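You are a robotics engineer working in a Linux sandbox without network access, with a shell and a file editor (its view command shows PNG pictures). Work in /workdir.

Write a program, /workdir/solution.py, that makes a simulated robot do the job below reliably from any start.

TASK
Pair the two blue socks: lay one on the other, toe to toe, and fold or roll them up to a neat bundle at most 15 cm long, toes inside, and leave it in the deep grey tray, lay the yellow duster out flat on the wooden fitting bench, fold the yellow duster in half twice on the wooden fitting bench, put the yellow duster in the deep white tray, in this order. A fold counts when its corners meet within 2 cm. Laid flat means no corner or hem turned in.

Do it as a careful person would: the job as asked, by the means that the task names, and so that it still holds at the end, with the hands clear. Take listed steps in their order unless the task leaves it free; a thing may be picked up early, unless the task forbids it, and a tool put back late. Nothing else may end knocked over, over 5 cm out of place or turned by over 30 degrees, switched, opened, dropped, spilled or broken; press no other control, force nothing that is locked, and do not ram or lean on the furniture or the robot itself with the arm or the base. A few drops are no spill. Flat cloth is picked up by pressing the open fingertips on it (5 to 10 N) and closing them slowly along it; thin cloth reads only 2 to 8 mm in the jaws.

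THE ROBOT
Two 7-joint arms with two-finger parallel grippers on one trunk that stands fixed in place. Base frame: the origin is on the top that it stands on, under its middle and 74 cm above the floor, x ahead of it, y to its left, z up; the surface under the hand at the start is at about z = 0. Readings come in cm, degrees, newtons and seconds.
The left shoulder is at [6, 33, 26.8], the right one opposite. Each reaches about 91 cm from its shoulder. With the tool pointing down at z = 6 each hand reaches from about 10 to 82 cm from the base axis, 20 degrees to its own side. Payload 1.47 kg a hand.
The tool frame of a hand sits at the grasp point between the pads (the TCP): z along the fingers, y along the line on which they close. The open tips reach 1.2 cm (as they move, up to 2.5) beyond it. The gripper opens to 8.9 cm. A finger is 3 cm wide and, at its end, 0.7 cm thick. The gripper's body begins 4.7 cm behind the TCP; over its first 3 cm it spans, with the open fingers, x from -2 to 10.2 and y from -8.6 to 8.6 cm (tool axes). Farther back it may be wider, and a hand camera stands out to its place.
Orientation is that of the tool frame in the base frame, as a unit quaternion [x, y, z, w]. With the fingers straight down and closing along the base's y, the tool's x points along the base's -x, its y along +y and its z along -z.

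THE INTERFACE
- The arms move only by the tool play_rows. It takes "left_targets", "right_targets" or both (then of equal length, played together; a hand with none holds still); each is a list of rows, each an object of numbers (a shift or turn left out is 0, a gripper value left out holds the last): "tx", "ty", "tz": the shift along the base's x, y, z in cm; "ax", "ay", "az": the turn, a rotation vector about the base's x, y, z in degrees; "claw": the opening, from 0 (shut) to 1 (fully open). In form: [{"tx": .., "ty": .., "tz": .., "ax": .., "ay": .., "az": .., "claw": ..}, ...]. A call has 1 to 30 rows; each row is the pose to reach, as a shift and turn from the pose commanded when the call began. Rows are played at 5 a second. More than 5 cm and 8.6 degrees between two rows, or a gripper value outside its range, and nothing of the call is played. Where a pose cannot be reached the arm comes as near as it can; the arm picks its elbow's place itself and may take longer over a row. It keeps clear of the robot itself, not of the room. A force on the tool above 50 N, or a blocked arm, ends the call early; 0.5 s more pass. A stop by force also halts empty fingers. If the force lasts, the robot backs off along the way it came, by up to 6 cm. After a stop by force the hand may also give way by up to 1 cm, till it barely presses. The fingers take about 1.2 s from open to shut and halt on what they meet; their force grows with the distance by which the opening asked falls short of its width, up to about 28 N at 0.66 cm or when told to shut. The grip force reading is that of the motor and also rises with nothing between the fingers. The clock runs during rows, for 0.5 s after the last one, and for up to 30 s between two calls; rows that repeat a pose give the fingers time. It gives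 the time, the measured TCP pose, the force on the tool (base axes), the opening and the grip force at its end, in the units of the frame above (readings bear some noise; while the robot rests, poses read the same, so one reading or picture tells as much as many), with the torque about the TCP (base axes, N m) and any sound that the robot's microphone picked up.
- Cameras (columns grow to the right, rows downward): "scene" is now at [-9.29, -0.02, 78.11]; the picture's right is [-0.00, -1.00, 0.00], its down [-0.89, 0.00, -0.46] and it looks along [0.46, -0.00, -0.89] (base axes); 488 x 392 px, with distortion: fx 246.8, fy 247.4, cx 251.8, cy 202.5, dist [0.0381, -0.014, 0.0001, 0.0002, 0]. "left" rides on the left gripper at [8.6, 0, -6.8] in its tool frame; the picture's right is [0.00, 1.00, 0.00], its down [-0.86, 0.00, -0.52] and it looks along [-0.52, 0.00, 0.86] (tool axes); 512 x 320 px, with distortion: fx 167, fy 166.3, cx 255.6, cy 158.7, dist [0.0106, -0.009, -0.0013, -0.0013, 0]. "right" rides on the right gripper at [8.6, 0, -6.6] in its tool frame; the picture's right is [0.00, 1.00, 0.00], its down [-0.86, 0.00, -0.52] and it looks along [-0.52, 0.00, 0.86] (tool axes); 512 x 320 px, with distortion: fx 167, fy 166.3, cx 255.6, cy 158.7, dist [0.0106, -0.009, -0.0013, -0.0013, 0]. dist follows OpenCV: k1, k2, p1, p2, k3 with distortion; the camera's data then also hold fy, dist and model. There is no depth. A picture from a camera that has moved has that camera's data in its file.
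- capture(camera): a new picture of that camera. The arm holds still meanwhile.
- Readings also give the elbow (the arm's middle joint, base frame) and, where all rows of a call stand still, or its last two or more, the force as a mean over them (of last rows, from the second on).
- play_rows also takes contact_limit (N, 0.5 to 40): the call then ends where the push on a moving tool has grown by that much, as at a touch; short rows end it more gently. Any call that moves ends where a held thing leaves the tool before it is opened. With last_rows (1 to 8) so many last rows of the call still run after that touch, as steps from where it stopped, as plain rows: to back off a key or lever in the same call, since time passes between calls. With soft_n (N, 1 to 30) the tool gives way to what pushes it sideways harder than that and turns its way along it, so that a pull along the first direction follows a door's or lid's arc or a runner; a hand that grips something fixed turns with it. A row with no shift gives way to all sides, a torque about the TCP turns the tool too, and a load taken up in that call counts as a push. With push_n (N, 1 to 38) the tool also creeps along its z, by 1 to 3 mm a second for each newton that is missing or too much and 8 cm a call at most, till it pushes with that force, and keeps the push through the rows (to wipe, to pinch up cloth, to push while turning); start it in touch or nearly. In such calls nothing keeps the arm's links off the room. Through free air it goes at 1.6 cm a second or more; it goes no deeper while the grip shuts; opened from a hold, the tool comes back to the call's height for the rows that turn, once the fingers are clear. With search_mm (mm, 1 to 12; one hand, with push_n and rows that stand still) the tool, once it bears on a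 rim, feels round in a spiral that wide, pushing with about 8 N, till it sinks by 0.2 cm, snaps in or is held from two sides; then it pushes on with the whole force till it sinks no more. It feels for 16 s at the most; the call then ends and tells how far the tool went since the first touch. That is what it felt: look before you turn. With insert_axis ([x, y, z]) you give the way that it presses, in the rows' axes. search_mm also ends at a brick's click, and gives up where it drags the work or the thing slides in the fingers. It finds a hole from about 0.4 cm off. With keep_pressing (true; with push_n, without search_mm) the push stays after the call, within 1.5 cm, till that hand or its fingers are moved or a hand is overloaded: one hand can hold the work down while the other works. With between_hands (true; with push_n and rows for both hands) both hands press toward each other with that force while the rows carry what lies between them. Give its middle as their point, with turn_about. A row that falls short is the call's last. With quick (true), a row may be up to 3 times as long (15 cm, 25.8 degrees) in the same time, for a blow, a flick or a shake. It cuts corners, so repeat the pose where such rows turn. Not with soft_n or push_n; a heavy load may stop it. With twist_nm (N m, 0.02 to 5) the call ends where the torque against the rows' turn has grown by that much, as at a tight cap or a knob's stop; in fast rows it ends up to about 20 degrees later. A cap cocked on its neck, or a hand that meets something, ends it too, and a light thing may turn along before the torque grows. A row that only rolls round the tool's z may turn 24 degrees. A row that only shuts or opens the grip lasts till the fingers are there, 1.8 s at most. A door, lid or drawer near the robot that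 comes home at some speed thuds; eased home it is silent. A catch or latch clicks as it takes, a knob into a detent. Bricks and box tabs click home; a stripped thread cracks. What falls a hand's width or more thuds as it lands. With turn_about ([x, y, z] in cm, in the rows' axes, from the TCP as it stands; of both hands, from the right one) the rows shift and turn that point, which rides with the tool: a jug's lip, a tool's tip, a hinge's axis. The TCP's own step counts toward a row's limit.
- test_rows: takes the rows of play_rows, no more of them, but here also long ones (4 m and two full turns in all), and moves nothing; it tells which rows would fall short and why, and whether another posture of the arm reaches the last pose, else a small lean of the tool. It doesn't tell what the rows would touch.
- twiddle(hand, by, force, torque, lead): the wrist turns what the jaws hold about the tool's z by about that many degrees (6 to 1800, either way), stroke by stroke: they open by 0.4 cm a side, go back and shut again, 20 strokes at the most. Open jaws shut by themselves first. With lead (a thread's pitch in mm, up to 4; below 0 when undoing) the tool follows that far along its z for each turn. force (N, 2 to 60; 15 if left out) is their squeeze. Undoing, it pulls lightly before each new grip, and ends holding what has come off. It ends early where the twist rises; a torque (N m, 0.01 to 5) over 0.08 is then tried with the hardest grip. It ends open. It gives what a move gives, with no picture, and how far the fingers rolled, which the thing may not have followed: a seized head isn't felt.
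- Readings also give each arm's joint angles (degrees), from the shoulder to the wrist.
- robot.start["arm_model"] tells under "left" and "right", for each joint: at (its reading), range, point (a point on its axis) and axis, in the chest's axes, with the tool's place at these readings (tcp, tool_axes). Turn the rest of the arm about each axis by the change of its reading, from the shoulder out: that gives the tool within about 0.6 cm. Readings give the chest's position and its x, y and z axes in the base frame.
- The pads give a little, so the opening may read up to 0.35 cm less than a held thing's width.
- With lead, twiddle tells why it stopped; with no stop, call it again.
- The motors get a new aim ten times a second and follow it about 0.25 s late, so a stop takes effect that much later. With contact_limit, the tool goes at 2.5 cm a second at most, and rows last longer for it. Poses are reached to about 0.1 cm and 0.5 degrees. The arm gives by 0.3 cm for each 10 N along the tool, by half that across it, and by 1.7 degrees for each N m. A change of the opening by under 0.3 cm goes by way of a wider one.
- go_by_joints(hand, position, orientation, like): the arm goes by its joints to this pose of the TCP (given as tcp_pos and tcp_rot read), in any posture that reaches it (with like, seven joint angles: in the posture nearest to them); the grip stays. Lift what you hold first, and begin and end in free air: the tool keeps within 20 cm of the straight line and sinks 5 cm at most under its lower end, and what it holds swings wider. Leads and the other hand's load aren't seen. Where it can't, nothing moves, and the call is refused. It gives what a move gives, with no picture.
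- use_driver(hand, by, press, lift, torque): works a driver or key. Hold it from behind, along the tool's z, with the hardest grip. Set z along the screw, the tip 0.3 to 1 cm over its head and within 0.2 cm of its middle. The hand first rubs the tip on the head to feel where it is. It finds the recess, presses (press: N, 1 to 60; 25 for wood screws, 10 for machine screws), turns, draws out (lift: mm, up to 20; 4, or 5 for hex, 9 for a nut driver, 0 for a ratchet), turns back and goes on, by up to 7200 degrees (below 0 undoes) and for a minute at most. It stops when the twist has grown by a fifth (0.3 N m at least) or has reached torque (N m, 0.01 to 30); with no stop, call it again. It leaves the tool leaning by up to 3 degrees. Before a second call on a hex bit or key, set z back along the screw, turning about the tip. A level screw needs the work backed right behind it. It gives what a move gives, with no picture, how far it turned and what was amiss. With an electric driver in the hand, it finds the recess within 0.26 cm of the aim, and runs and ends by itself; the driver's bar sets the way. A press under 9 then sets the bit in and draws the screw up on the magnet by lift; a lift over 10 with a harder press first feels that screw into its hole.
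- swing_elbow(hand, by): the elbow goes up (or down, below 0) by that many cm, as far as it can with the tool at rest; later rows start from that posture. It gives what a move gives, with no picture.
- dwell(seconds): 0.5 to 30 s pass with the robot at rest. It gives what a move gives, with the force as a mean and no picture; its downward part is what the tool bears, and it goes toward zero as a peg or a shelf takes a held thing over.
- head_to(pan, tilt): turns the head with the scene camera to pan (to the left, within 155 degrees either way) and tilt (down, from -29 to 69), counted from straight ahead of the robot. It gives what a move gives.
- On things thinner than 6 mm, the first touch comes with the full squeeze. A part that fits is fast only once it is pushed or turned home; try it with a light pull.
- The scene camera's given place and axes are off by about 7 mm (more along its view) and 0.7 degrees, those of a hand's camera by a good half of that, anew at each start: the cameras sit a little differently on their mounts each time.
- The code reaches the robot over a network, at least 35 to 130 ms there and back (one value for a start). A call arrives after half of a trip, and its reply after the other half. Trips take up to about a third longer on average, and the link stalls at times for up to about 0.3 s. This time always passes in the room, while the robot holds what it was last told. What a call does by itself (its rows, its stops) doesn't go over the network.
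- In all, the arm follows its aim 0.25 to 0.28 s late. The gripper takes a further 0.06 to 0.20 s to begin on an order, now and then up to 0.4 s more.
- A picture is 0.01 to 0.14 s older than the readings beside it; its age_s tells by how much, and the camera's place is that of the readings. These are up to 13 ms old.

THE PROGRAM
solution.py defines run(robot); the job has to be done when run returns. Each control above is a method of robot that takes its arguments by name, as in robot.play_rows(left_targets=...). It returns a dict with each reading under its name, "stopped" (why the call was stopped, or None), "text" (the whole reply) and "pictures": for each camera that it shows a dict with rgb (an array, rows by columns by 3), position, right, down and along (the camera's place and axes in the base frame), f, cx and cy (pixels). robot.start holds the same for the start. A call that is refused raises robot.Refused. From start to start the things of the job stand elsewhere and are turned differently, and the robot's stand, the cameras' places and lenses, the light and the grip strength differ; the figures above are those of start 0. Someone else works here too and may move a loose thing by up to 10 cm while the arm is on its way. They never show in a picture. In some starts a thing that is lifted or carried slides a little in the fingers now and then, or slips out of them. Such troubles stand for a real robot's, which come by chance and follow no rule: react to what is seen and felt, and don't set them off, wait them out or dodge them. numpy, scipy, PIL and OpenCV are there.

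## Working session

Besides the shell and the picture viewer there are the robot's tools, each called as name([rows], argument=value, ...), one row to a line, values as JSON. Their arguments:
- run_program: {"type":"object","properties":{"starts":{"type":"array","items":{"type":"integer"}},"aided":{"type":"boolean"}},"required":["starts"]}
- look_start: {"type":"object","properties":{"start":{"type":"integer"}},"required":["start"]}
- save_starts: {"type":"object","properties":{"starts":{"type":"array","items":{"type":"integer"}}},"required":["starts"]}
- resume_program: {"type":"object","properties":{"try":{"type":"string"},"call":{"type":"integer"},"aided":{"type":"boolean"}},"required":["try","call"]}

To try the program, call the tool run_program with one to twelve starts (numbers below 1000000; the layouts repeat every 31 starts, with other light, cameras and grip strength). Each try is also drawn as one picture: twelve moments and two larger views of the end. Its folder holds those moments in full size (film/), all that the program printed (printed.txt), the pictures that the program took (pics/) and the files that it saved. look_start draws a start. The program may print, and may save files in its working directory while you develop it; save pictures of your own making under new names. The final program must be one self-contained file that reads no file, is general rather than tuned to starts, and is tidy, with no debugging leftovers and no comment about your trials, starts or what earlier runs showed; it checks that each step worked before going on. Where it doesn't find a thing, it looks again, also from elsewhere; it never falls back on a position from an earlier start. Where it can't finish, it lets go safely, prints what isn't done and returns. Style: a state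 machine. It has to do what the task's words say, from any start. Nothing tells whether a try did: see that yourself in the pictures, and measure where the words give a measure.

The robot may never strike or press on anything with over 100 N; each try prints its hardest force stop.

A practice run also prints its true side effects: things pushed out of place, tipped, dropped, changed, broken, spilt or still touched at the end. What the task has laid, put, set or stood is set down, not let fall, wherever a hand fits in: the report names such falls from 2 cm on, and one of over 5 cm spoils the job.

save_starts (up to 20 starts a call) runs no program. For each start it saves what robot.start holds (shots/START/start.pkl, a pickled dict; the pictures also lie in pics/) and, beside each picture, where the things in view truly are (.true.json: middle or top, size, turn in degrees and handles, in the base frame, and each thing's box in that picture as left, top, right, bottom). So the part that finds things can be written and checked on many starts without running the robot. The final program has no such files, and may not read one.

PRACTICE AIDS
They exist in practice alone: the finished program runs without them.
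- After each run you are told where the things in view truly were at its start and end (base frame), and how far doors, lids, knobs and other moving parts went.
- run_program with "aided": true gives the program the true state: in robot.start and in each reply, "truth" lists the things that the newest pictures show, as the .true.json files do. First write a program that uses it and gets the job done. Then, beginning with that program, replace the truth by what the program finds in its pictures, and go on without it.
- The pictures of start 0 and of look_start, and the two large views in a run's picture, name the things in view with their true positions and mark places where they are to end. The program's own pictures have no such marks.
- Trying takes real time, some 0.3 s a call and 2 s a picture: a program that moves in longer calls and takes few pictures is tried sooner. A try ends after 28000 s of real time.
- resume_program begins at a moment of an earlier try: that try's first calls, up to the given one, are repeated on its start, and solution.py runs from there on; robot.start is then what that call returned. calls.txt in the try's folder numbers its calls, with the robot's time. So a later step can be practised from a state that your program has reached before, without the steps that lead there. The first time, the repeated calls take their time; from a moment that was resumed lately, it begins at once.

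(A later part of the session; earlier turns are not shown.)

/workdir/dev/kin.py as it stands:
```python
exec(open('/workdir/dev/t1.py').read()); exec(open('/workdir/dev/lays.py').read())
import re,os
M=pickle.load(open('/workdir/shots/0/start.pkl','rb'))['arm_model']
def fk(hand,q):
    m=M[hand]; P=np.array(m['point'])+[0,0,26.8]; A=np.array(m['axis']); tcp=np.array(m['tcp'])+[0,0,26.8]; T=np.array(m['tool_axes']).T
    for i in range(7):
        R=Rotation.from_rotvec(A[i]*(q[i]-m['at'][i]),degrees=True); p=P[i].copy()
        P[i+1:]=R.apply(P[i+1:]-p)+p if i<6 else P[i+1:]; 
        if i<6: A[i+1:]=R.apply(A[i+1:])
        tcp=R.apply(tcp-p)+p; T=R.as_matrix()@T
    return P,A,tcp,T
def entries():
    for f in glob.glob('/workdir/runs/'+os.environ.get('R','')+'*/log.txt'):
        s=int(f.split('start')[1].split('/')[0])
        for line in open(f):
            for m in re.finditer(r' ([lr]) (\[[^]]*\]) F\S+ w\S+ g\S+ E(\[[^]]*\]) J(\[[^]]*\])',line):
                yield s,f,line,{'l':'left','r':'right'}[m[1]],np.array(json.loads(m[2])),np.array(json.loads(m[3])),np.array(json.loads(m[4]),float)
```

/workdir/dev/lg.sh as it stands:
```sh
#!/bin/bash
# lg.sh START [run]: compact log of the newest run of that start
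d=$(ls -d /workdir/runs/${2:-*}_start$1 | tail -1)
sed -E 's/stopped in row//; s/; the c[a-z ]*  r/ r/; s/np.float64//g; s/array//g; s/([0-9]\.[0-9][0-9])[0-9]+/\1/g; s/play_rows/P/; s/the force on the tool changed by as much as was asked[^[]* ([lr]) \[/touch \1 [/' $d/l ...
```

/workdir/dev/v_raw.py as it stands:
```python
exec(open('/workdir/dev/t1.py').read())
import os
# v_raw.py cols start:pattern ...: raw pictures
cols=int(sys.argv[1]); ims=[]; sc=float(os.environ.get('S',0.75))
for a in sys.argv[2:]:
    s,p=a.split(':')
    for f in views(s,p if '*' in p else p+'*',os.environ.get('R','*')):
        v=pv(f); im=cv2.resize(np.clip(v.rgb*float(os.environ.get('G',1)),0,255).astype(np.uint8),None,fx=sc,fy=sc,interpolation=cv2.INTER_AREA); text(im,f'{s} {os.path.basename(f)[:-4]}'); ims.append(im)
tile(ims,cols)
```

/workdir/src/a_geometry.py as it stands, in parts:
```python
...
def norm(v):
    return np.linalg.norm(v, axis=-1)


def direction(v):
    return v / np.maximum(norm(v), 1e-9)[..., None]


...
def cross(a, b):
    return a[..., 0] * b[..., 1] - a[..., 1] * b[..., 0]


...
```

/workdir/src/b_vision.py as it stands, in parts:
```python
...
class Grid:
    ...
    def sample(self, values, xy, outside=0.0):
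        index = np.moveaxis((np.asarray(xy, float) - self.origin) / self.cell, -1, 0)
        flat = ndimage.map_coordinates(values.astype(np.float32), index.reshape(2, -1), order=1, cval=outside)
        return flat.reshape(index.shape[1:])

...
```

View /workdir/runs/028_start5/film.png

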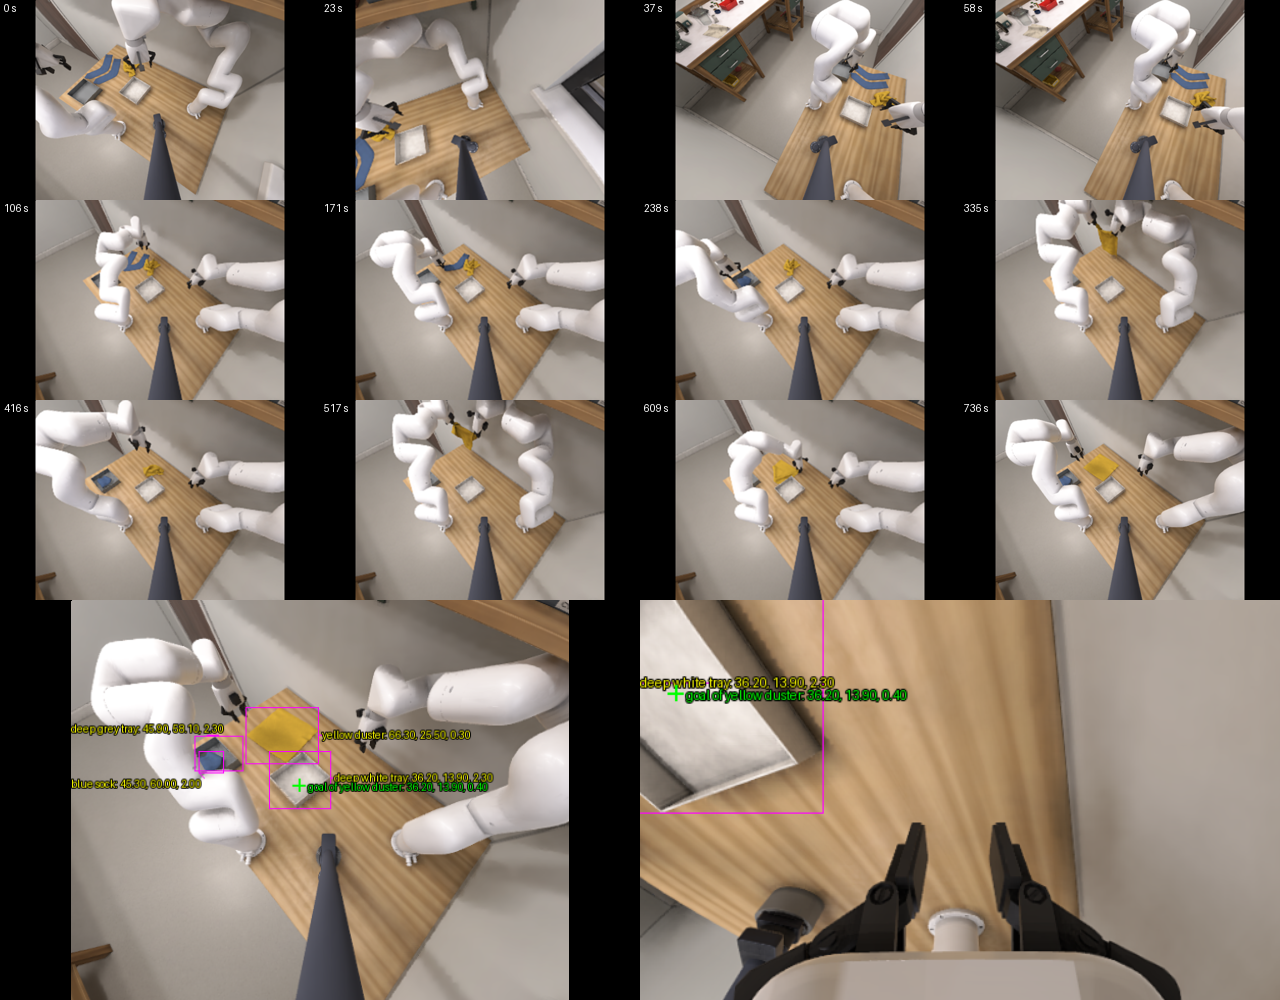

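```bash
cd /workdir; cat > dev/t_swivel.py <<'E'
exec(open('/workdir/dev/kin.py').read())
def swivel(h,J):
    P,A,t,T=fk(h,J); a=direction(P[5]-P[0]); e=P[3]-P[0]; e=direction(e-a*(e@a)); up=direction(np.array([0,0,1.])-a*a[2]); lf=np.cross(up,a)
    return np.degrees(np.arctan2(e@lf,e@up))
if __name__=='__main__':
  last={}; out=[]
  for s,f,line,h,tcp,E,J in entries():
    k=(f,h); w=swivel(h,J)
    if k in last and 'play_rows' in line and 'blocked' not in line:
        w0,t0,J0=last[k]
        if abs(w0)>12 and norm(tcp-t0)>6: out.append((f.split('/')[3],h[0],round(w0),round(w),int(line.split()[2]),(tcp-t0).round().astype(int).tolist(),J0[:5].astype(int).tolist(),J[:5].astype(int).tolist()))
    last[k]=(w,tcp,J)
  print(len(out))
  import random; random.seed(1)
  for o in sorted(random.sample(out,min(45,len(out))),key=lambda o:(o[1],o[2])): print(*o)
E
python dev/t_swivel.py | sed 's/, /,/g'
```

```text
363
018_start14 l -32 -30 15 [7,-18,-19] [27,-47,28,144,26] [-60,-35,121,113,38]
018_start14 l -30 -38 11 [-5,4,11] [-63,-35,121,107,35] [-40,-34,97,103,26]
018_start2 l -27 -21 12 [-9,12,-19] [-13,-38,31,139,10] [-25,-40,30,171,26]
026_start0 l -24 -23 5 [0,0,9] [18,38,-42,105,33] [22,30,-48,102,26]
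018_start14 l -21 -34 4 [0,0,8] [18,-23,66,167,43] [28,-43,49,163,39]
018_start13 l -19 -7 11 [5,-14,-19] [-1,-60,10,154,11] [-7,-10,41,151,11]
016_start348 l -14 18 19 [33,0,-29] [15,-17,38,114,11] [17,49,24,80,-22]
016_start193 l 13 7 10 [1,17,-21] [19,17,43,92,-24] [3,13,34,130,-12]
016_start162 l 14 13 4 [0,0,8] [21,50,18,79,-18] [21,44,19,76,-16]
016_start348 l 14 33 26 [-17,1,-21] [19,18,43,91,-25] [4,35,68,122,-43]
016_start100 l 16 7 10 [-17,-10,18] [16,42,24,79,-19] [34,15,24,92,-18]
016_start7 l 17 17 4 [0,0,8] [18,50,22,80,-22] [17,44,24,77,-19]
028_start10 l 18 17 4 [0,0,8] [12,39,29,102,-25] [9,31,33,100,-20]
028_start5 l 21 20 4 [0,0,8] [7,47,30,88,-27] [6,40,32,86,-23]
023_start5 l 23 22 4 [0,0,8] [5,48,32,88,-30] [4,41,35,85,-26]
018_start9 l 26 22 4 [0,0,8] [18,34,52,123,-40] [9,24,64,121,-29]
016_start7 l 27 13 10 [-8,4,18] [25,49,36,72,-29] [18,17,44,92,-24]
016_start38 l 28 27 4 [0,0,8] [26,56,34,74,-32] [26,49,36,72,-28]
018_start0 l 29 40 30 [-3,3,-16] [-45,25,91,108,-31] [-35,40,78,118,-46]
016_start348 l 30 29 4 [0,0,8] [24,56,37,74,-35] [24,50,39,72,-31]
016_start317 l 31 32 4 [0,0,8] [24,57,38,74,-37] [22,52,42,71,-34]
016_start348 l 33 30 4 [0,0,8] [12,38,62,120,-46] [4,30,73,118,-36]
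016_start69 l 33 33 6 [4,-16,4] [-57,29,110,120,-29] [0,30,72,90,-41]
018_start0 l 35 36 11 [-15,0,-19] [-5,31,81,98,-36] [16,40,66,113,-44]
017_start7 l 35 45 12 [15,-2,17] [-11,34,83,128,-43] [-24,38,94,104,-38]
018_start2 l 36 45 4 [0,0,8] [51,-36,-82,160,-58] [39,-48,-61,157,-48]
017_start7 l 36 43 24 [-4,4,-19] [-50,31,106,115,-37] [-36,43,82,128,-52]
016_start69 l 40 47 14 [0,-39,1] [-54,44,68,128,-58] [16,64,54,72,-52]
018_start0 l 40 44 11 [5,-10,30] [-27,46,64,120,-56] [-1,40,69,67,-37]
018_start38 l 40 34 11 [-16,1,-19] [-12,35,83,98,-34] [7,36,69,120,-42]
017_start7 l 45 38 15 [-24,-8,1] [-14,53,62,108,-57] [0,41,68,128,-55]
017_start7 l 45 45 12 [9,9,-19] [-24,38,94,104,-38] [-18,48,69,107,-51]
017_start7 l 47 47 4 [0,0,8] [18,65,54,72,-53] [18,59,57,70,-48]
018_start8 l 67 67 4 [0,0,8] [13,76,72,70,-70] [13,70,76,68,-66]
028_start8 r -88 -6 18 [33,-8,-15] [-62,-80,-43,143,-26] [-34,-27,-12,161,-8]
017_start7 r -20 0 24 [13,23,-14] [1,-42,-21,150,-15] [-13,0,30,141,0]
018_start13 r 14 27 15 [15,0,29] [-99,-32,152,112,23] [-113,-36,138,59,24]
016_start131 r 16 4 11 [-2,-16,-13] [3,-39,14,131,9] [-17,-47,4,158,3]
016_start348 r 16 25 4 [0,0,8] [-18,-23,44,166,29] [-15,-39,36,160,26]
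016_start131 r 16 16 4 [0,0,8] [4,-40,16,144,10] [3,-39,14,131,9]
018_start13 r 17 15 4 [0,0,8] [-73,-32,146,114,27] [-69,-23,141,113,19]
028_start10 r 23 -1 20 [33,4,-29] [42,-54,12,141,10] [27,22,2,124,-2]
016_start7 r 26 9 30 [14,0,-10] [5,-50,16,139,12] [-2,-22,20,138,8]
018_start13 r 30 20 12 [-13,8,17] [-110,-48,138,76,33] [-89,-25,133,86,27]
016_start348 r 62 12 12 [3,-16,-18] [-33,-57,28,125,24] [-24,-47,11,157,9]
```

```bash
cd /workdir; W=300 dev/lg.sh 20 028 | grep -v "^     T\|^CPU" | grep -B4 -A3 "^SETBACK.*fell" | cut -c1-250; W=200 dev/lg.sh 11 028 | grep "TRAY\|capture\|SETB" | sed -n 14,24p; ls runs/028_start11/views | sed -n 14,22p | tr '\n' ' '; ls runs/028_start8/views | grep -A3 -m1 "322_" | tr '\n' ' '; S=0.9 R=028 python dev/v_raw.py 4 0:178 0:179 0:181 0:251 8:322 8:323 8:192 8:193 $(ls runs/028_start11/views | grep -m4 tray | sed -E 's/^([0-9]+).*/11:\1_/')
```

```text
[175] capture  r2 t  right
[176] P 8 r11 t372.8   r [17.45,19.19,4.37] F[1.4,0.8,2.3] w3.98 g0.1 E[11,-16,51] J[74,27,4,113,-3,40,-108]
[177] capture  r2 t  right
[178] P 5 r5 t374.2   r [17.45,19.08,10.73] F[-0.1,-0.8,-0.5] w3.98 g0.2 E[10,-19,53] J[73,20,6,112,-3,48,-108]
SETBACK the right hand fell short
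== inspect_duster3
[179] P 1 r2 t376.2   r [17.47,19.14,12.49] F[-0.1,-0.2,0.3] w3.98 g0.1 E[14,-20,52] J[48,22,32,111,-15,51,-100]
[180] go_by_joints  r3 t379.1   r [34.25,-26.0,13.4] F[0.9,-1.0,-0.5] w3.98 g0.0 E[-3,-35,55] J[14,-28,0,160,0,48,-54]
[61] capture  r1 t  left
[70] capture  r2 t  left
[72] capture  r1 t  left
[75] capture  r1 t  left
[78] capture  r1 t  right
[81] capture  r1 t  left
[84] capture  r1 t  left
[87] capture  r1 t  left
[89] capture  r1 t  left
[92] capture  r2 t  right
[95] capture  r1 t  left
061_left_fold_heels.pkl 070_left_inspect_socks3.pkl 072_left_tray.pkl 075_left_tray.pkl 078_right_tray.pkl 081_left_tray.pkl 084_left_tray.pkl 087_left_tray.pkl 089_left_tray.pkl 322_left_inspect_duster3.pkl 323_left_tray.pkl 325_left_tray.pkl 327_left_tray.pkl 
```

View /workdir/view/a.png

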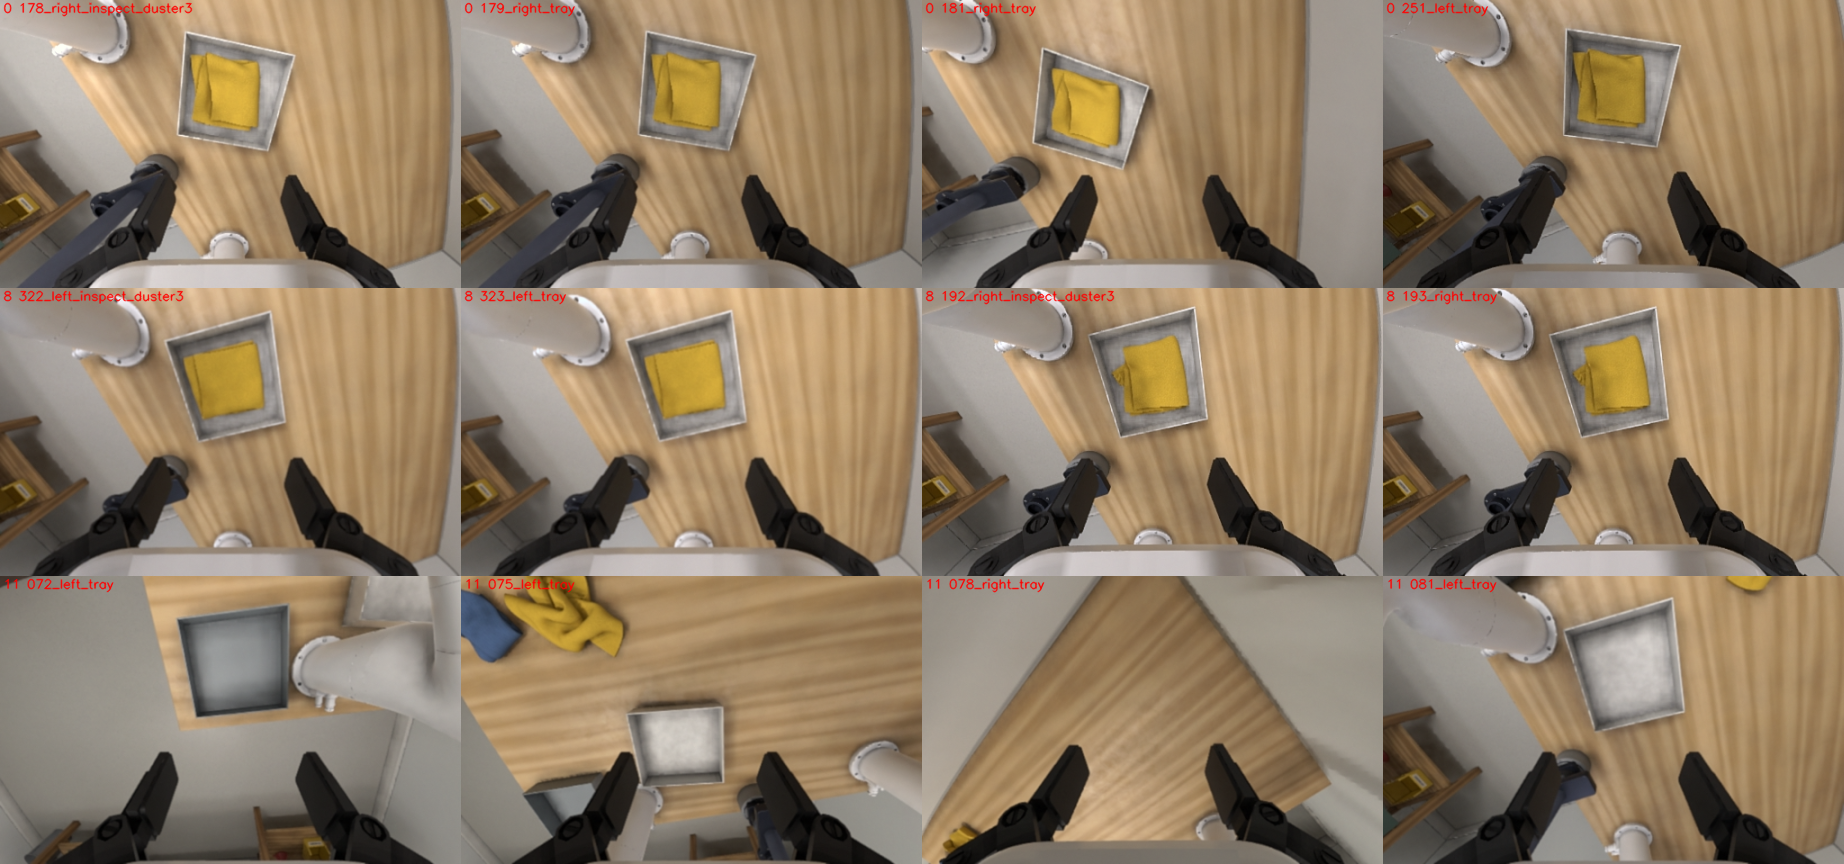

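```bash
cd /workdir; wc -l src/*.py; cat src/a_geometry.py
```

```text
  389 src/a_geometry.py
  373 src/b_vision.py
  293 src/c_arms.py
  383 src/d_plans.py
  397 src/e_job.py
   19 src/z_run.py
 1854 total
"""Pairs the blue socks and puts them in the grey tray, then lays out the yellow duster, folds it
twice and puts it in the white tray.

Lengths are in cm and angles in degrees, in the robot's base frame; the bench top is at z = 0.
"""
from collections import Counter
from contextlib import suppress
from dataclasses import dataclass, field, replace
from itertools import chain, permutations, product, repeat

import cv2
import numpy as np
from scipy import ndimage
from scipy.optimize import least_squares
from scipy.spatial.transform import Rotation

HANDS = ("left", "right")
OTHER = {"left": "right", "right": "left"}
SHOULDER = {"left": np.array([6.0, 33.0, 26.8]), "right": np.array([6.0, -33.0, 26.8])}
OPEN = 8.89                 # widest opening of the jaws
CAMERA_IN_TOOL = np.array([8.6, 0.0, -6.7])
CAMERA_AXES = np.array([[0.0, 1.0, 0.0], [-0.855, 0.0, -0.518], [-0.518, 0.0, 0.855]])     # right, down, along
UPPER_ARM, FOREARM = 29.8, 35.1
ELBOW_SET = 10.2            # angle from the upper arm's axis forward to the elbow
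FOREARM_SET = 12.75         # angle from the line between elbow and wrist down to the forearm's axis
HAND_LENGTH = 27.2          # from the shut fingertips back to the wrist
WRIST_OFFSET = 7.6          # from the tool's axis across to the wrist joint
WRIST_SPAN = (14.0, 63.4)   # usable distances of the wrist joint from the shoulder
SHELF_HEIGHT, SHELF_DEPTH = 61.5, 24.0      # of the shelf on the wall behind the bench
ARM_BASE, SHOULDER_BULK, MAST = 8.5, 11.0, 4.0      # radii of an arm's base, of its shoulder and of the head's mast
ROLL_LIMIT = 160.0          # of the camera's heading, from straight away from the shoulder
SIGN = {"left": 1.0, "right": -1.0}
CLEAR = 11.0                # height at which the fingertips pass over everything on the bench
FINGER_END = 0.7            # thickness of a fingertip
TRAY_SIDE, TRAY_HEIGHT, TRAY_FLOOR = 20.0, 4.6, 0.4


class Setback(Exception):
    """A step went wrong in a way that a new look and another attempt may mend."""


class NoWay(Setback):
    """A move was refused; nothing has moved."""


def best(options):
    """The option with the highest score, which is its first entry."""
    option = max(options, key=lambda option: option[0], default=None)
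    if option is None:
        raise Setback("there is no way to take the cloth")
    return option


# --------------------------------------------------------------------------------------------
# Plane geometry and poses
# --------------------------------------------------------------------------------------------

def unit(angle):
    return np.stack([np.cos(np.radians(angle)), np.sin(np.radians(angle))], -1)


def heading(v):
    return np.degrees(np.arctan2(v[..., 1], v[..., 0]))


def wrap(angle, around=0.0, period=360.0):
    return (angle - around + period / 2) % period - period / 2 + around


def norm(v):
    return np.linalg.norm(v, axis=-1)


def direction(v):
    return v / np.maximum(norm(v), 1e-9)[..., None]


def left_of(v):
    return np.stack([-v[..., 1], v[..., 0]], -1)


def dot(a, b):
    return (a * b).sum(axis=-1)


def cross(a, b):
    return a[..., 0] * b[..., 1] - a[..., 1] * b[..., 0]


def turned(v, angle):
    c, s = unit(angle)
    return np.asarray(v) @ np.array([[c, s], [-s, c]])


def raised(xy, z):
    xy, z = np.broadcast_arrays(xy, np.asarray(z)[..., None])
    return np.concatenate([xy, z[..., :1]], -1)


def fit_line(points):
    """Middle and direction of the best line through points, pointing from the first to the last."""
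    middle = points.mean(axis=0)
    along = np.linalg.svd(points - middle, full_matrices=False)[2][0]
    return middle, along if along @ (points[-1] - points[0]) >= 0 else -along


def meet(a, b):
    """Where two lines, each given as (point, direction), cross."""
    slope = cross(a[1], b[1])
    return a[0] + a[1] * cross(b[0] - a[0], b[1]) / (slope if abs(slope) > 1e-6 else 1e-6)


def finger_length(opening):
    """How far the fingertips reach beyond the TCP: they swing forward as they close."""
    return 5.5 * np.sqrt(1 - (0.6448 - (OPEN - opening) / 11) ** 2) - 3.0


@dataclass
class Pose:
    """A hand's pose: where its fingertips are, the heading of its camera side (the jaws close
    across that), and the heading and angle by which the fingers lean from straight down."""
    xy: np.ndarray
    z: float
    turn: float
    lean: np.ndarray = field(default_factory=lambda: np.zeros(2))

    def rotation(self):
        tilt = Rotation.from_rotvec([self.lean[1], -self.lean[0], 0.0], degrees=True)
        return tilt * Rotation.from_euler("yz", [180.0, self.turn - 180.0], degrees=True)

    def axes(self):
        """The directions of the camera side, of the jaws' closing and of the fingers. The fields may be arrays."""
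        way, (cos, sin) = direction(self.lean), np.moveaxis(unit(norm(self.lean)), -1, 0)
        level = [raised(v + way * (dot(v, way) * (cos - 1))[..., None], dot(v, way) * sin) for v in (unit(self.turn), unit(self.turn + 90))]
        return *level, raised(way * sin[..., None], -cos)

    def gripper(self, opening):
        """Points on the outside of the fingers and on the lower edges of the gripper's body."""
        back = np.arange(0.0, 7.1, 0.7)
        out = np.minimum(opening / 2 + FINGER_END + 0.53 * back, 8.6)
        points = [(x, side * y, -b) for x in (-1.5, 1.5) for side in (-1, 1) for y, b in zip(out, back)]
        points += [(x, y, -4.7 - finger_length(opening)) for x in np.linspace(-2.0, 10.2, 6) for y in (-3.5, 0.0, 3.5)]
        return raised(self.xy, self.z)[..., None, :] + np.array(points) @ np.stack(np.broadcast_arrays(*self.axes()), -2)

    def tcp(self, opening):
        return np.r_[self.xy, self.z] - self.rotation().apply([0.0, 0.0, finger_length(opening)])

    def toward(self, other, share):
        return Pose(self.xy + (other.xy - self.xy) * share, self.z + (other.z - self.z) * share,
                    self.turn + (other.turn - self.turn) * share, self.lean + (other.lean - self.lean) * share)

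    def at(self, index):
        """One pose out of a pose whose fields are arrays."""
        shape = np.broadcast_shapes(self.xy.shape[:-1], np.shape(self.z), np.shape(self.turn))
        xy, lean = (np.broadcast_to(v, shape + (2,))[index] for v in (self.xy, self.lean))
        return Pose(xy, *(float(np.broadcast_to(v, shape)[index]) for v in (self.z, self.turn)), lean)

    def shifted(self, by=(0.0, 0.0), up=0.0):
        return replace(self, xy=self.xy + by, z=self.z + up)

    @staticmethod
    def stacked(poses):
        return Pose(*(np.array([getattr(pose, name) for pose in poses]) for name in ("xy", "z", "turn", "lean")))

    @staticmethod
    def of_joints(hand, joints):
        """The poses of an arm with its elbow straight up, for rows of joint angles."""
        bearing, upper, fore = -SIGN[hand] * joints[:, 0], joints[:, 1], joints[:, 1] + joints[:, 3]
        fingers = fore + joints[:, 5]
        rise, reach = (UPPER_ARM * unit(upper + ELBOW_SET) + FOREARM * unit(fore - FOREARM_SET)
                       + WRIST_OFFSET * unit(fingers - 90) + HAND_LENGTH * unit(fingers)).T
        return Pose(SHOULDER[hand][:2] + unit(bearing) * reach[:, None], SHOULDER[hand][2] + rise,
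                    bearing + SIGN[hand] * joints[:, 6], unit(bearing) * (180 - fingers)[:, None])

    @staticmethod
    def of_tool(tcp, rotation, opening):
        fingers = rotation.apply([0.0, 0.0, 1.0])
        lean = direction(fingers[:2]) * np.degrees(np.arccos(np.clip(-fingers[2], -1, 1)))
        upright = Rotation.from_rotvec([-lean[1], lean[0], 0.0], degrees=True) * rotation
        tip = tcp + fingers * finger_length(opening)
        return Pose(tip[:2], float(tip[2]), heading(upright.apply([1.0, 0.0, 0.0])), lean)


@dataclass
class Box:
    """A rectangle on the bench."""
    centre: np.ndarray
    angle: float
    size: np.ndarray

    def local(self, xy):
        return turned(xy - self.centre, -self.angle)

    def distance(self, xy):
        """How far points are outside it; below zero inside."""
        beyond = np.abs(self.local(xy)) - self.size / 2
        return norm(np.maximum(beyond, 0.0)) + np.minimum(beyond.max(axis=-1), 0.0)

    def corners(self):
        return self.centre + turned(np.array([[1, 1], [-1, 1], [-1, -1], [1, -1]]) * self.size / 2, self.angle)

    @staticmethod
    def around(points):
        """The least rectangle round points, with its long side first."""
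        centre, size, angle = cv2.minAreaRect(np.asarray(points, np.float32))
        return Box(np.array(centre), angle + 90 * (size[0] < size[1]), np.array(sorted(size, reverse=True)))


class Balls:
    """Balls that cover something. Their centres may have leading axes, for many places at once."""

    def __init__(self, centres, radii):
        self.centres, self.radii = np.asarray(centres, float), np.asarray(radii, float)

    def gap(self, other):
        apart = norm(self.centres[..., :, None, :] - other.centres[..., None, :, :])
        return (apart - self.radii[:, None] - other.radii).min(axis=(-1, -2))


class Arm(Balls):
    """An arm at a pose, with its elbow straight up. The pose's fields may be arrays."""
    RADII = np.array([8.8, 6.5, 6.5, 5.0, 6.0, 5.5, 10.5, 7.5, 4.5, 5.0, 5.0])
    RIDGE_RADII = np.array([4.5, 4.25, 4.0, 4.0, 4.5, 5.3])
    HAND = slice(-3, None)

    def __init__(self, hand, pose):
        def slope_of(v):
            return np.degrees(np.arctan2(dot(v, outward), v[..., 2]))

        def sloping(angle):
            return raised(outward[..., :2] * unit(angle)[..., 1:], unit(angle)[..., 0])

        shoulder, tip = SHOULDER[hand], raised(pose.xy, pose.z)
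        camera, across, fingers = pose.axes()
        flange, body = tip - HAND_LENGTH * fingers, tip - 9.5 * fingers
        outward = raised(direction((flange - shoulder)[..., :2]), 0.0)
        wrist = flange - WRIST_OFFSET * direction(outward - fingers * dot(outward, fingers)[..., None])
        span = norm(wrist - shoulder)
        bend = np.arccos(np.clip((UPPER_ARM ** 2 + span ** 2 - FOREARM ** 2) / (2 * UPPER_ARM * span), -1, 1))
        upper = slope_of(wrist - shoulder) - np.degrees(bend) - ELBOW_SET
        elbow = shoulder + UPPER_ARM * sloping(upper + ELBOW_SET)
        fore = slope_of(wrist - elbow) + FOREARM_SET
        parts = [shoulder + 15.5 * sloping(upper), *(elbow + raised(side * left_of(outward), 0.0) for side in (-7.0, 1.5)),
                 *(wrist - length * sloping(fore) for length in (28.0, 21.0, 11.0)), wrist, flange,
                 body + 8.6 * camera, body + 3.0 * across, body - 3.0 * across]
        super().__init__(np.stack(np.broadcast_arrays(*parts), -2), self.RADII)
        hub, tube = elbow - raised(9.0 * left_of(outward), 0.0), wrist - 24.3 * sloping(fore)
        ridge = [hub + (tube - hub) * share for share in (0.4, 0.7, 1.0)] + [wrist - length * sloping(fore) for length in (16.0, 8.0, 0.0)]
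        self.ridge = Balls(np.stack(ridge, -2), self.RIDGE_RADII)       # a closer fit of its highest parts
        self.roll = pose.turn - heading(outward)
        self.joints = (-SIGN[hand] * heading(outward), upper, 0.0, fore - upper, 0.0, slope_of(fingers) % 360 - fore, SIGN[hand] * self.roll)
        self.limits = np.minimum(np.minimum(span - WRIST_SPAN[0], WRIST_SPAN[1] - span), (ROLL_LIMIT - np.abs(self.roll)) / 3)


class Room:
    """The bench, the walls that may stand along it, the trays on it and where an idle hand waits."""

    def __init__(self, bench):
        self.bench = bench
        self.trays = {}
        normals = unit(bench.angle + np.arange(4) * 90.0)
        offsets = normals @ bench.centre + np.tile(bench.size / 2, 2)
        back = 1 if offsets[1] > offsets[3] else 3
        right_end = 0 if normals[0, 1] < normals[2, 1] else 2
        self.wall_normals = normals[[back, right_end]]
        self.wall_offsets = np.maximum(offsets[[back, right_end]], self.wall_normals @ SHOULDER["right"][:2] + Arm.RADII[0] + 0.7)
        self.home = {hand: self.aside(hand) for hand in HANDS}

    def aside(self, hand, box=None, other=None):
        """Where an idle hand waits: far to its own side, and clear of a box at which the other arm looks."""
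        bearing, reach = (v.ravel() for v in np.meshgrid(SIGN[hand] * np.arange(-45.0, 61.0, 5.0), np.arange(29.0, 62.0, 2.0)))
        poses = Pose(SHOULDER[hand][:2] + reach[:, None] * unit(bearing), CLEAR, bearing)
        score = SIGN[hand] * poses.xy[:, 1] - reach + 30 * np.minimum(self.margin(hand, poses), 1.0)
        if box:
            score += 8 * np.minimum(box.distance(poses.xy), 10.0) + 30 * np.minimum(Arm(hand, poses).gap(other), 3.0)
        return poses.at(score.argmax())

    def off_obstacles(self, xy):
        """How far points of the bench top are from the trays and the robot's own feet."""
        feet = [norm(xy - foot[:2]) - 7.5 for foot in (*SHOULDER.values(), np.zeros(2))]
        return np.min(feet + [tray.distance(xy) for tray in self.trays.values()], axis=0)

    def free(self, xy):
        """How far points are inside the clear part of the bench top."""
        return np.minimum(-self.bench.distance(xy), self.off_obstacles(xy))

    def off_walls(self, arm):
        """How far an arm is from the walls and the shelf. The narrow room under the shelf counts threefold."""
        gaps = self.wall_offsets - arm.centres[..., :2] @ self.wall_normals.T - arm.radii[:, None]
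        before = self.wall_offsets[0] - SHELF_DEPTH - arm.ridge.centres[..., :2] @ self.wall_normals[0]
        under = SHELF_HEIGHT - arm.ridge.centres[..., 2]
        off_shelf = np.hypot(np.maximum(before, 0.0), np.maximum(under, 0.0)) + np.minimum(np.maximum(before, under), 0.0) - arm.ridge.radii
        return np.minimum(gaps.min(axis=(-1, -2)), 3 * (off_shelf.min(axis=-1) - 0.2))

    def off_rims(self, pose, opening):
        """How far the gripper is from the walls of the trays, be it inside or outside them."""
        points = pose.gripper(opening)
        over = np.maximum(points[..., 2] - TRAY_HEIGHT, 0.0)
        return np.min([np.hypot(tray.distance(points[..., :2]), over).min(axis=-1) for tray in self.trays.values()], axis=0) - 0.5

    def off_idle(self, hand, pose):
        """How far an arm is from the other one at its home."""
        return Arm(hand, pose).gap(Arm(OTHER[hand], self.home[OTHER[hand]]))

    def margin(self, hand, pose, alone=False):
        """The room, in cm, that an arm has left at poses to its own limits, the robot and the walls,
        and when it works alone also to the other arm at home."""
        arm = Arm(hand, pose)
        xy = arm.centres[..., :2]
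        off_bases = [(norm(xy - base[:2]) - ARM_BASE - arm.radii)[..., Arm.HAND].min(axis=-1) for base in SHOULDER.values()]
        off_shoulder = arm.gap(Balls([SHOULDER[OTHER[hand]]], [SHOULDER_BULK]))
        margin = np.min([arm.limits, self.off_walls(arm), (norm(xy) - MAST - arm.radii).min(axis=-1), off_shoulder, *off_bases], axis=0)
        return np.minimum(margin, self.off_idle(hand, pose)) if alone else margin

    def leaning(self, hand, pose, alone=False):
        """The least extra lean, away from the shoulder or toward it, that brings poses within
        reach, and the margin that they have with it."""
        outward = direction(pose.xy - SHOULDER[hand][:2])
        best_lean, best = pose.lean + 0 * outward, self.margin(hand, pose)
        for extra in np.outer(np.arange(5.0, 46.0, 5.0), (1, -1)).ravel():
            if np.all(best >= 0):
                break
            lean = pose.lean + outward * extra
            margin = self.margin(hand, replace(pose, lean=lean))
            better = (best < 0) & (margin > best + 0.2) & (norm(lean) <= 55)
            best_lean, best = np.where(better[..., None], lean, best_lean), np.where(better, margin, best)
        return best_lean, np.minimum(best, self.off_idle(hand, replace(pose, lean=best_lean))) if alone else best

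    def within_reach(self, hand, pose):
        return replace(pose, lean=self.leaning(hand, pose)[0])

    def eased(self, hand, rows):
        """Rows of poses with a smoothly changing extra lean where they would be out of reach."""
        poses = Pose.stacked(rows)
        if self.margin(hand, poses).min() >= 0:
            return rows
        extras = np.arange(-60.0, 61.0, 5.0)
        leans = poses.lean[:, None] + extras[:, None] * direction(poses.xy - SHOULDER[hand][:2])[:, None]
        margins = self.margin(hand, Pose(poses.xy[:, None], poses.z[:, None], poses.turn[:, None], leans))
        costs = 10 * np.maximum(0.3 - margins, 0.0) + np.abs(extras) / 100 + np.maximum(norm(leans) - 55.0, 0.0)
        change = np.abs(extras[:, None] - extras)
        change = np.where(change <= 10, change ** 2 / 500, np.inf)
        total, origins = np.where(extras == 0, 0.0, np.inf), []
        for cost in costs:
            origins.append((total + change).argmin(axis=1))
            total = (total + change).min(axis=1) + cost
        picks = [(total + np.abs(extras) / 10).argmin()]
        for origin in origins[:0:-1]:
            picks.append(origin[picks[-1]])
        return [replace(row, lean=lean[pick]) for row, lean, pick in zip(rows, leans, picks[::-1])]

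    def rows(self, starts, paths, step):
        """The rows that take the hands along paths, leaning where they have to."""
        rows = in_rows(starts, {hand: [self.within_reach(hand, pose) for pose in path] for hand, path in paths.items()}, step)
        return in_rows(starts, {hand: self.eased(hand, rows[hand]) for hand in rows}, 4.8, 8.3)

    def ease_of(self, starts, paths):
        """How well one hand or both can follow paths: zero at best, and far below where they cannot."""
        rows = {hand: Pose.stacked(rows) for hand, rows in self.rows(starts, paths, 4.0).items()}
        scores = [4 * min(self.margin(hand, poses, alone=len(rows) == 1).min(), 0.0) - norm(poses.lean).max() / 30 for hand, poses in rows.items()]
        if len(rows) == 2:
            scores.append(Arm("left", rows["left"]).gap(Arm("right", rows["right"])).min() - 2.0)
        return min(scores)


def in_rows(starts, paths, step, most_swing=7.8):
    """Paths cut into rows of step cm at most, so that both hands pass their poses together."""
    rows = {hand: [] for hand in paths}
    for goals in zip(*paths.values()):
        goals, count = dict(zip(paths, goals)), 1
        for hand, goal in goals.items():
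            swing = np.hypot(goal.turn - starts[hand].turn, norm(goal.lean - starts[hand].lean))
            way = norm(goal.tcp(0.0) - starts[hand].tcp(0.0))
            count = max(count, int(np.ceil(way / step)), int(np.ceil(swing / most_swing)))
        for hand, goal in goals.items():
            rows[hand] += [starts[hand].toward(goal, k / count) for k in range(1, count + 1)]
        starts = goals
    return rows


def unwound(hand, pose):
    """The same pose with its turn counted so that the wrist is not rolled past its stop."""
    return replace(pose, turn=pose.turn + wrap(Arm(hand, pose).roll) - Arm(hand, pose).roll)


def by_finger(xy, z, side, turn, tilt, opening):
    """The pose that has the finger on one side at a place, and higher than the other by a tilt."""
    cos, sin = unit(tilt)
    return Pose(xy - side * cos * opening / 2, z - sin * opening / 2, turn, side * tilt)
```

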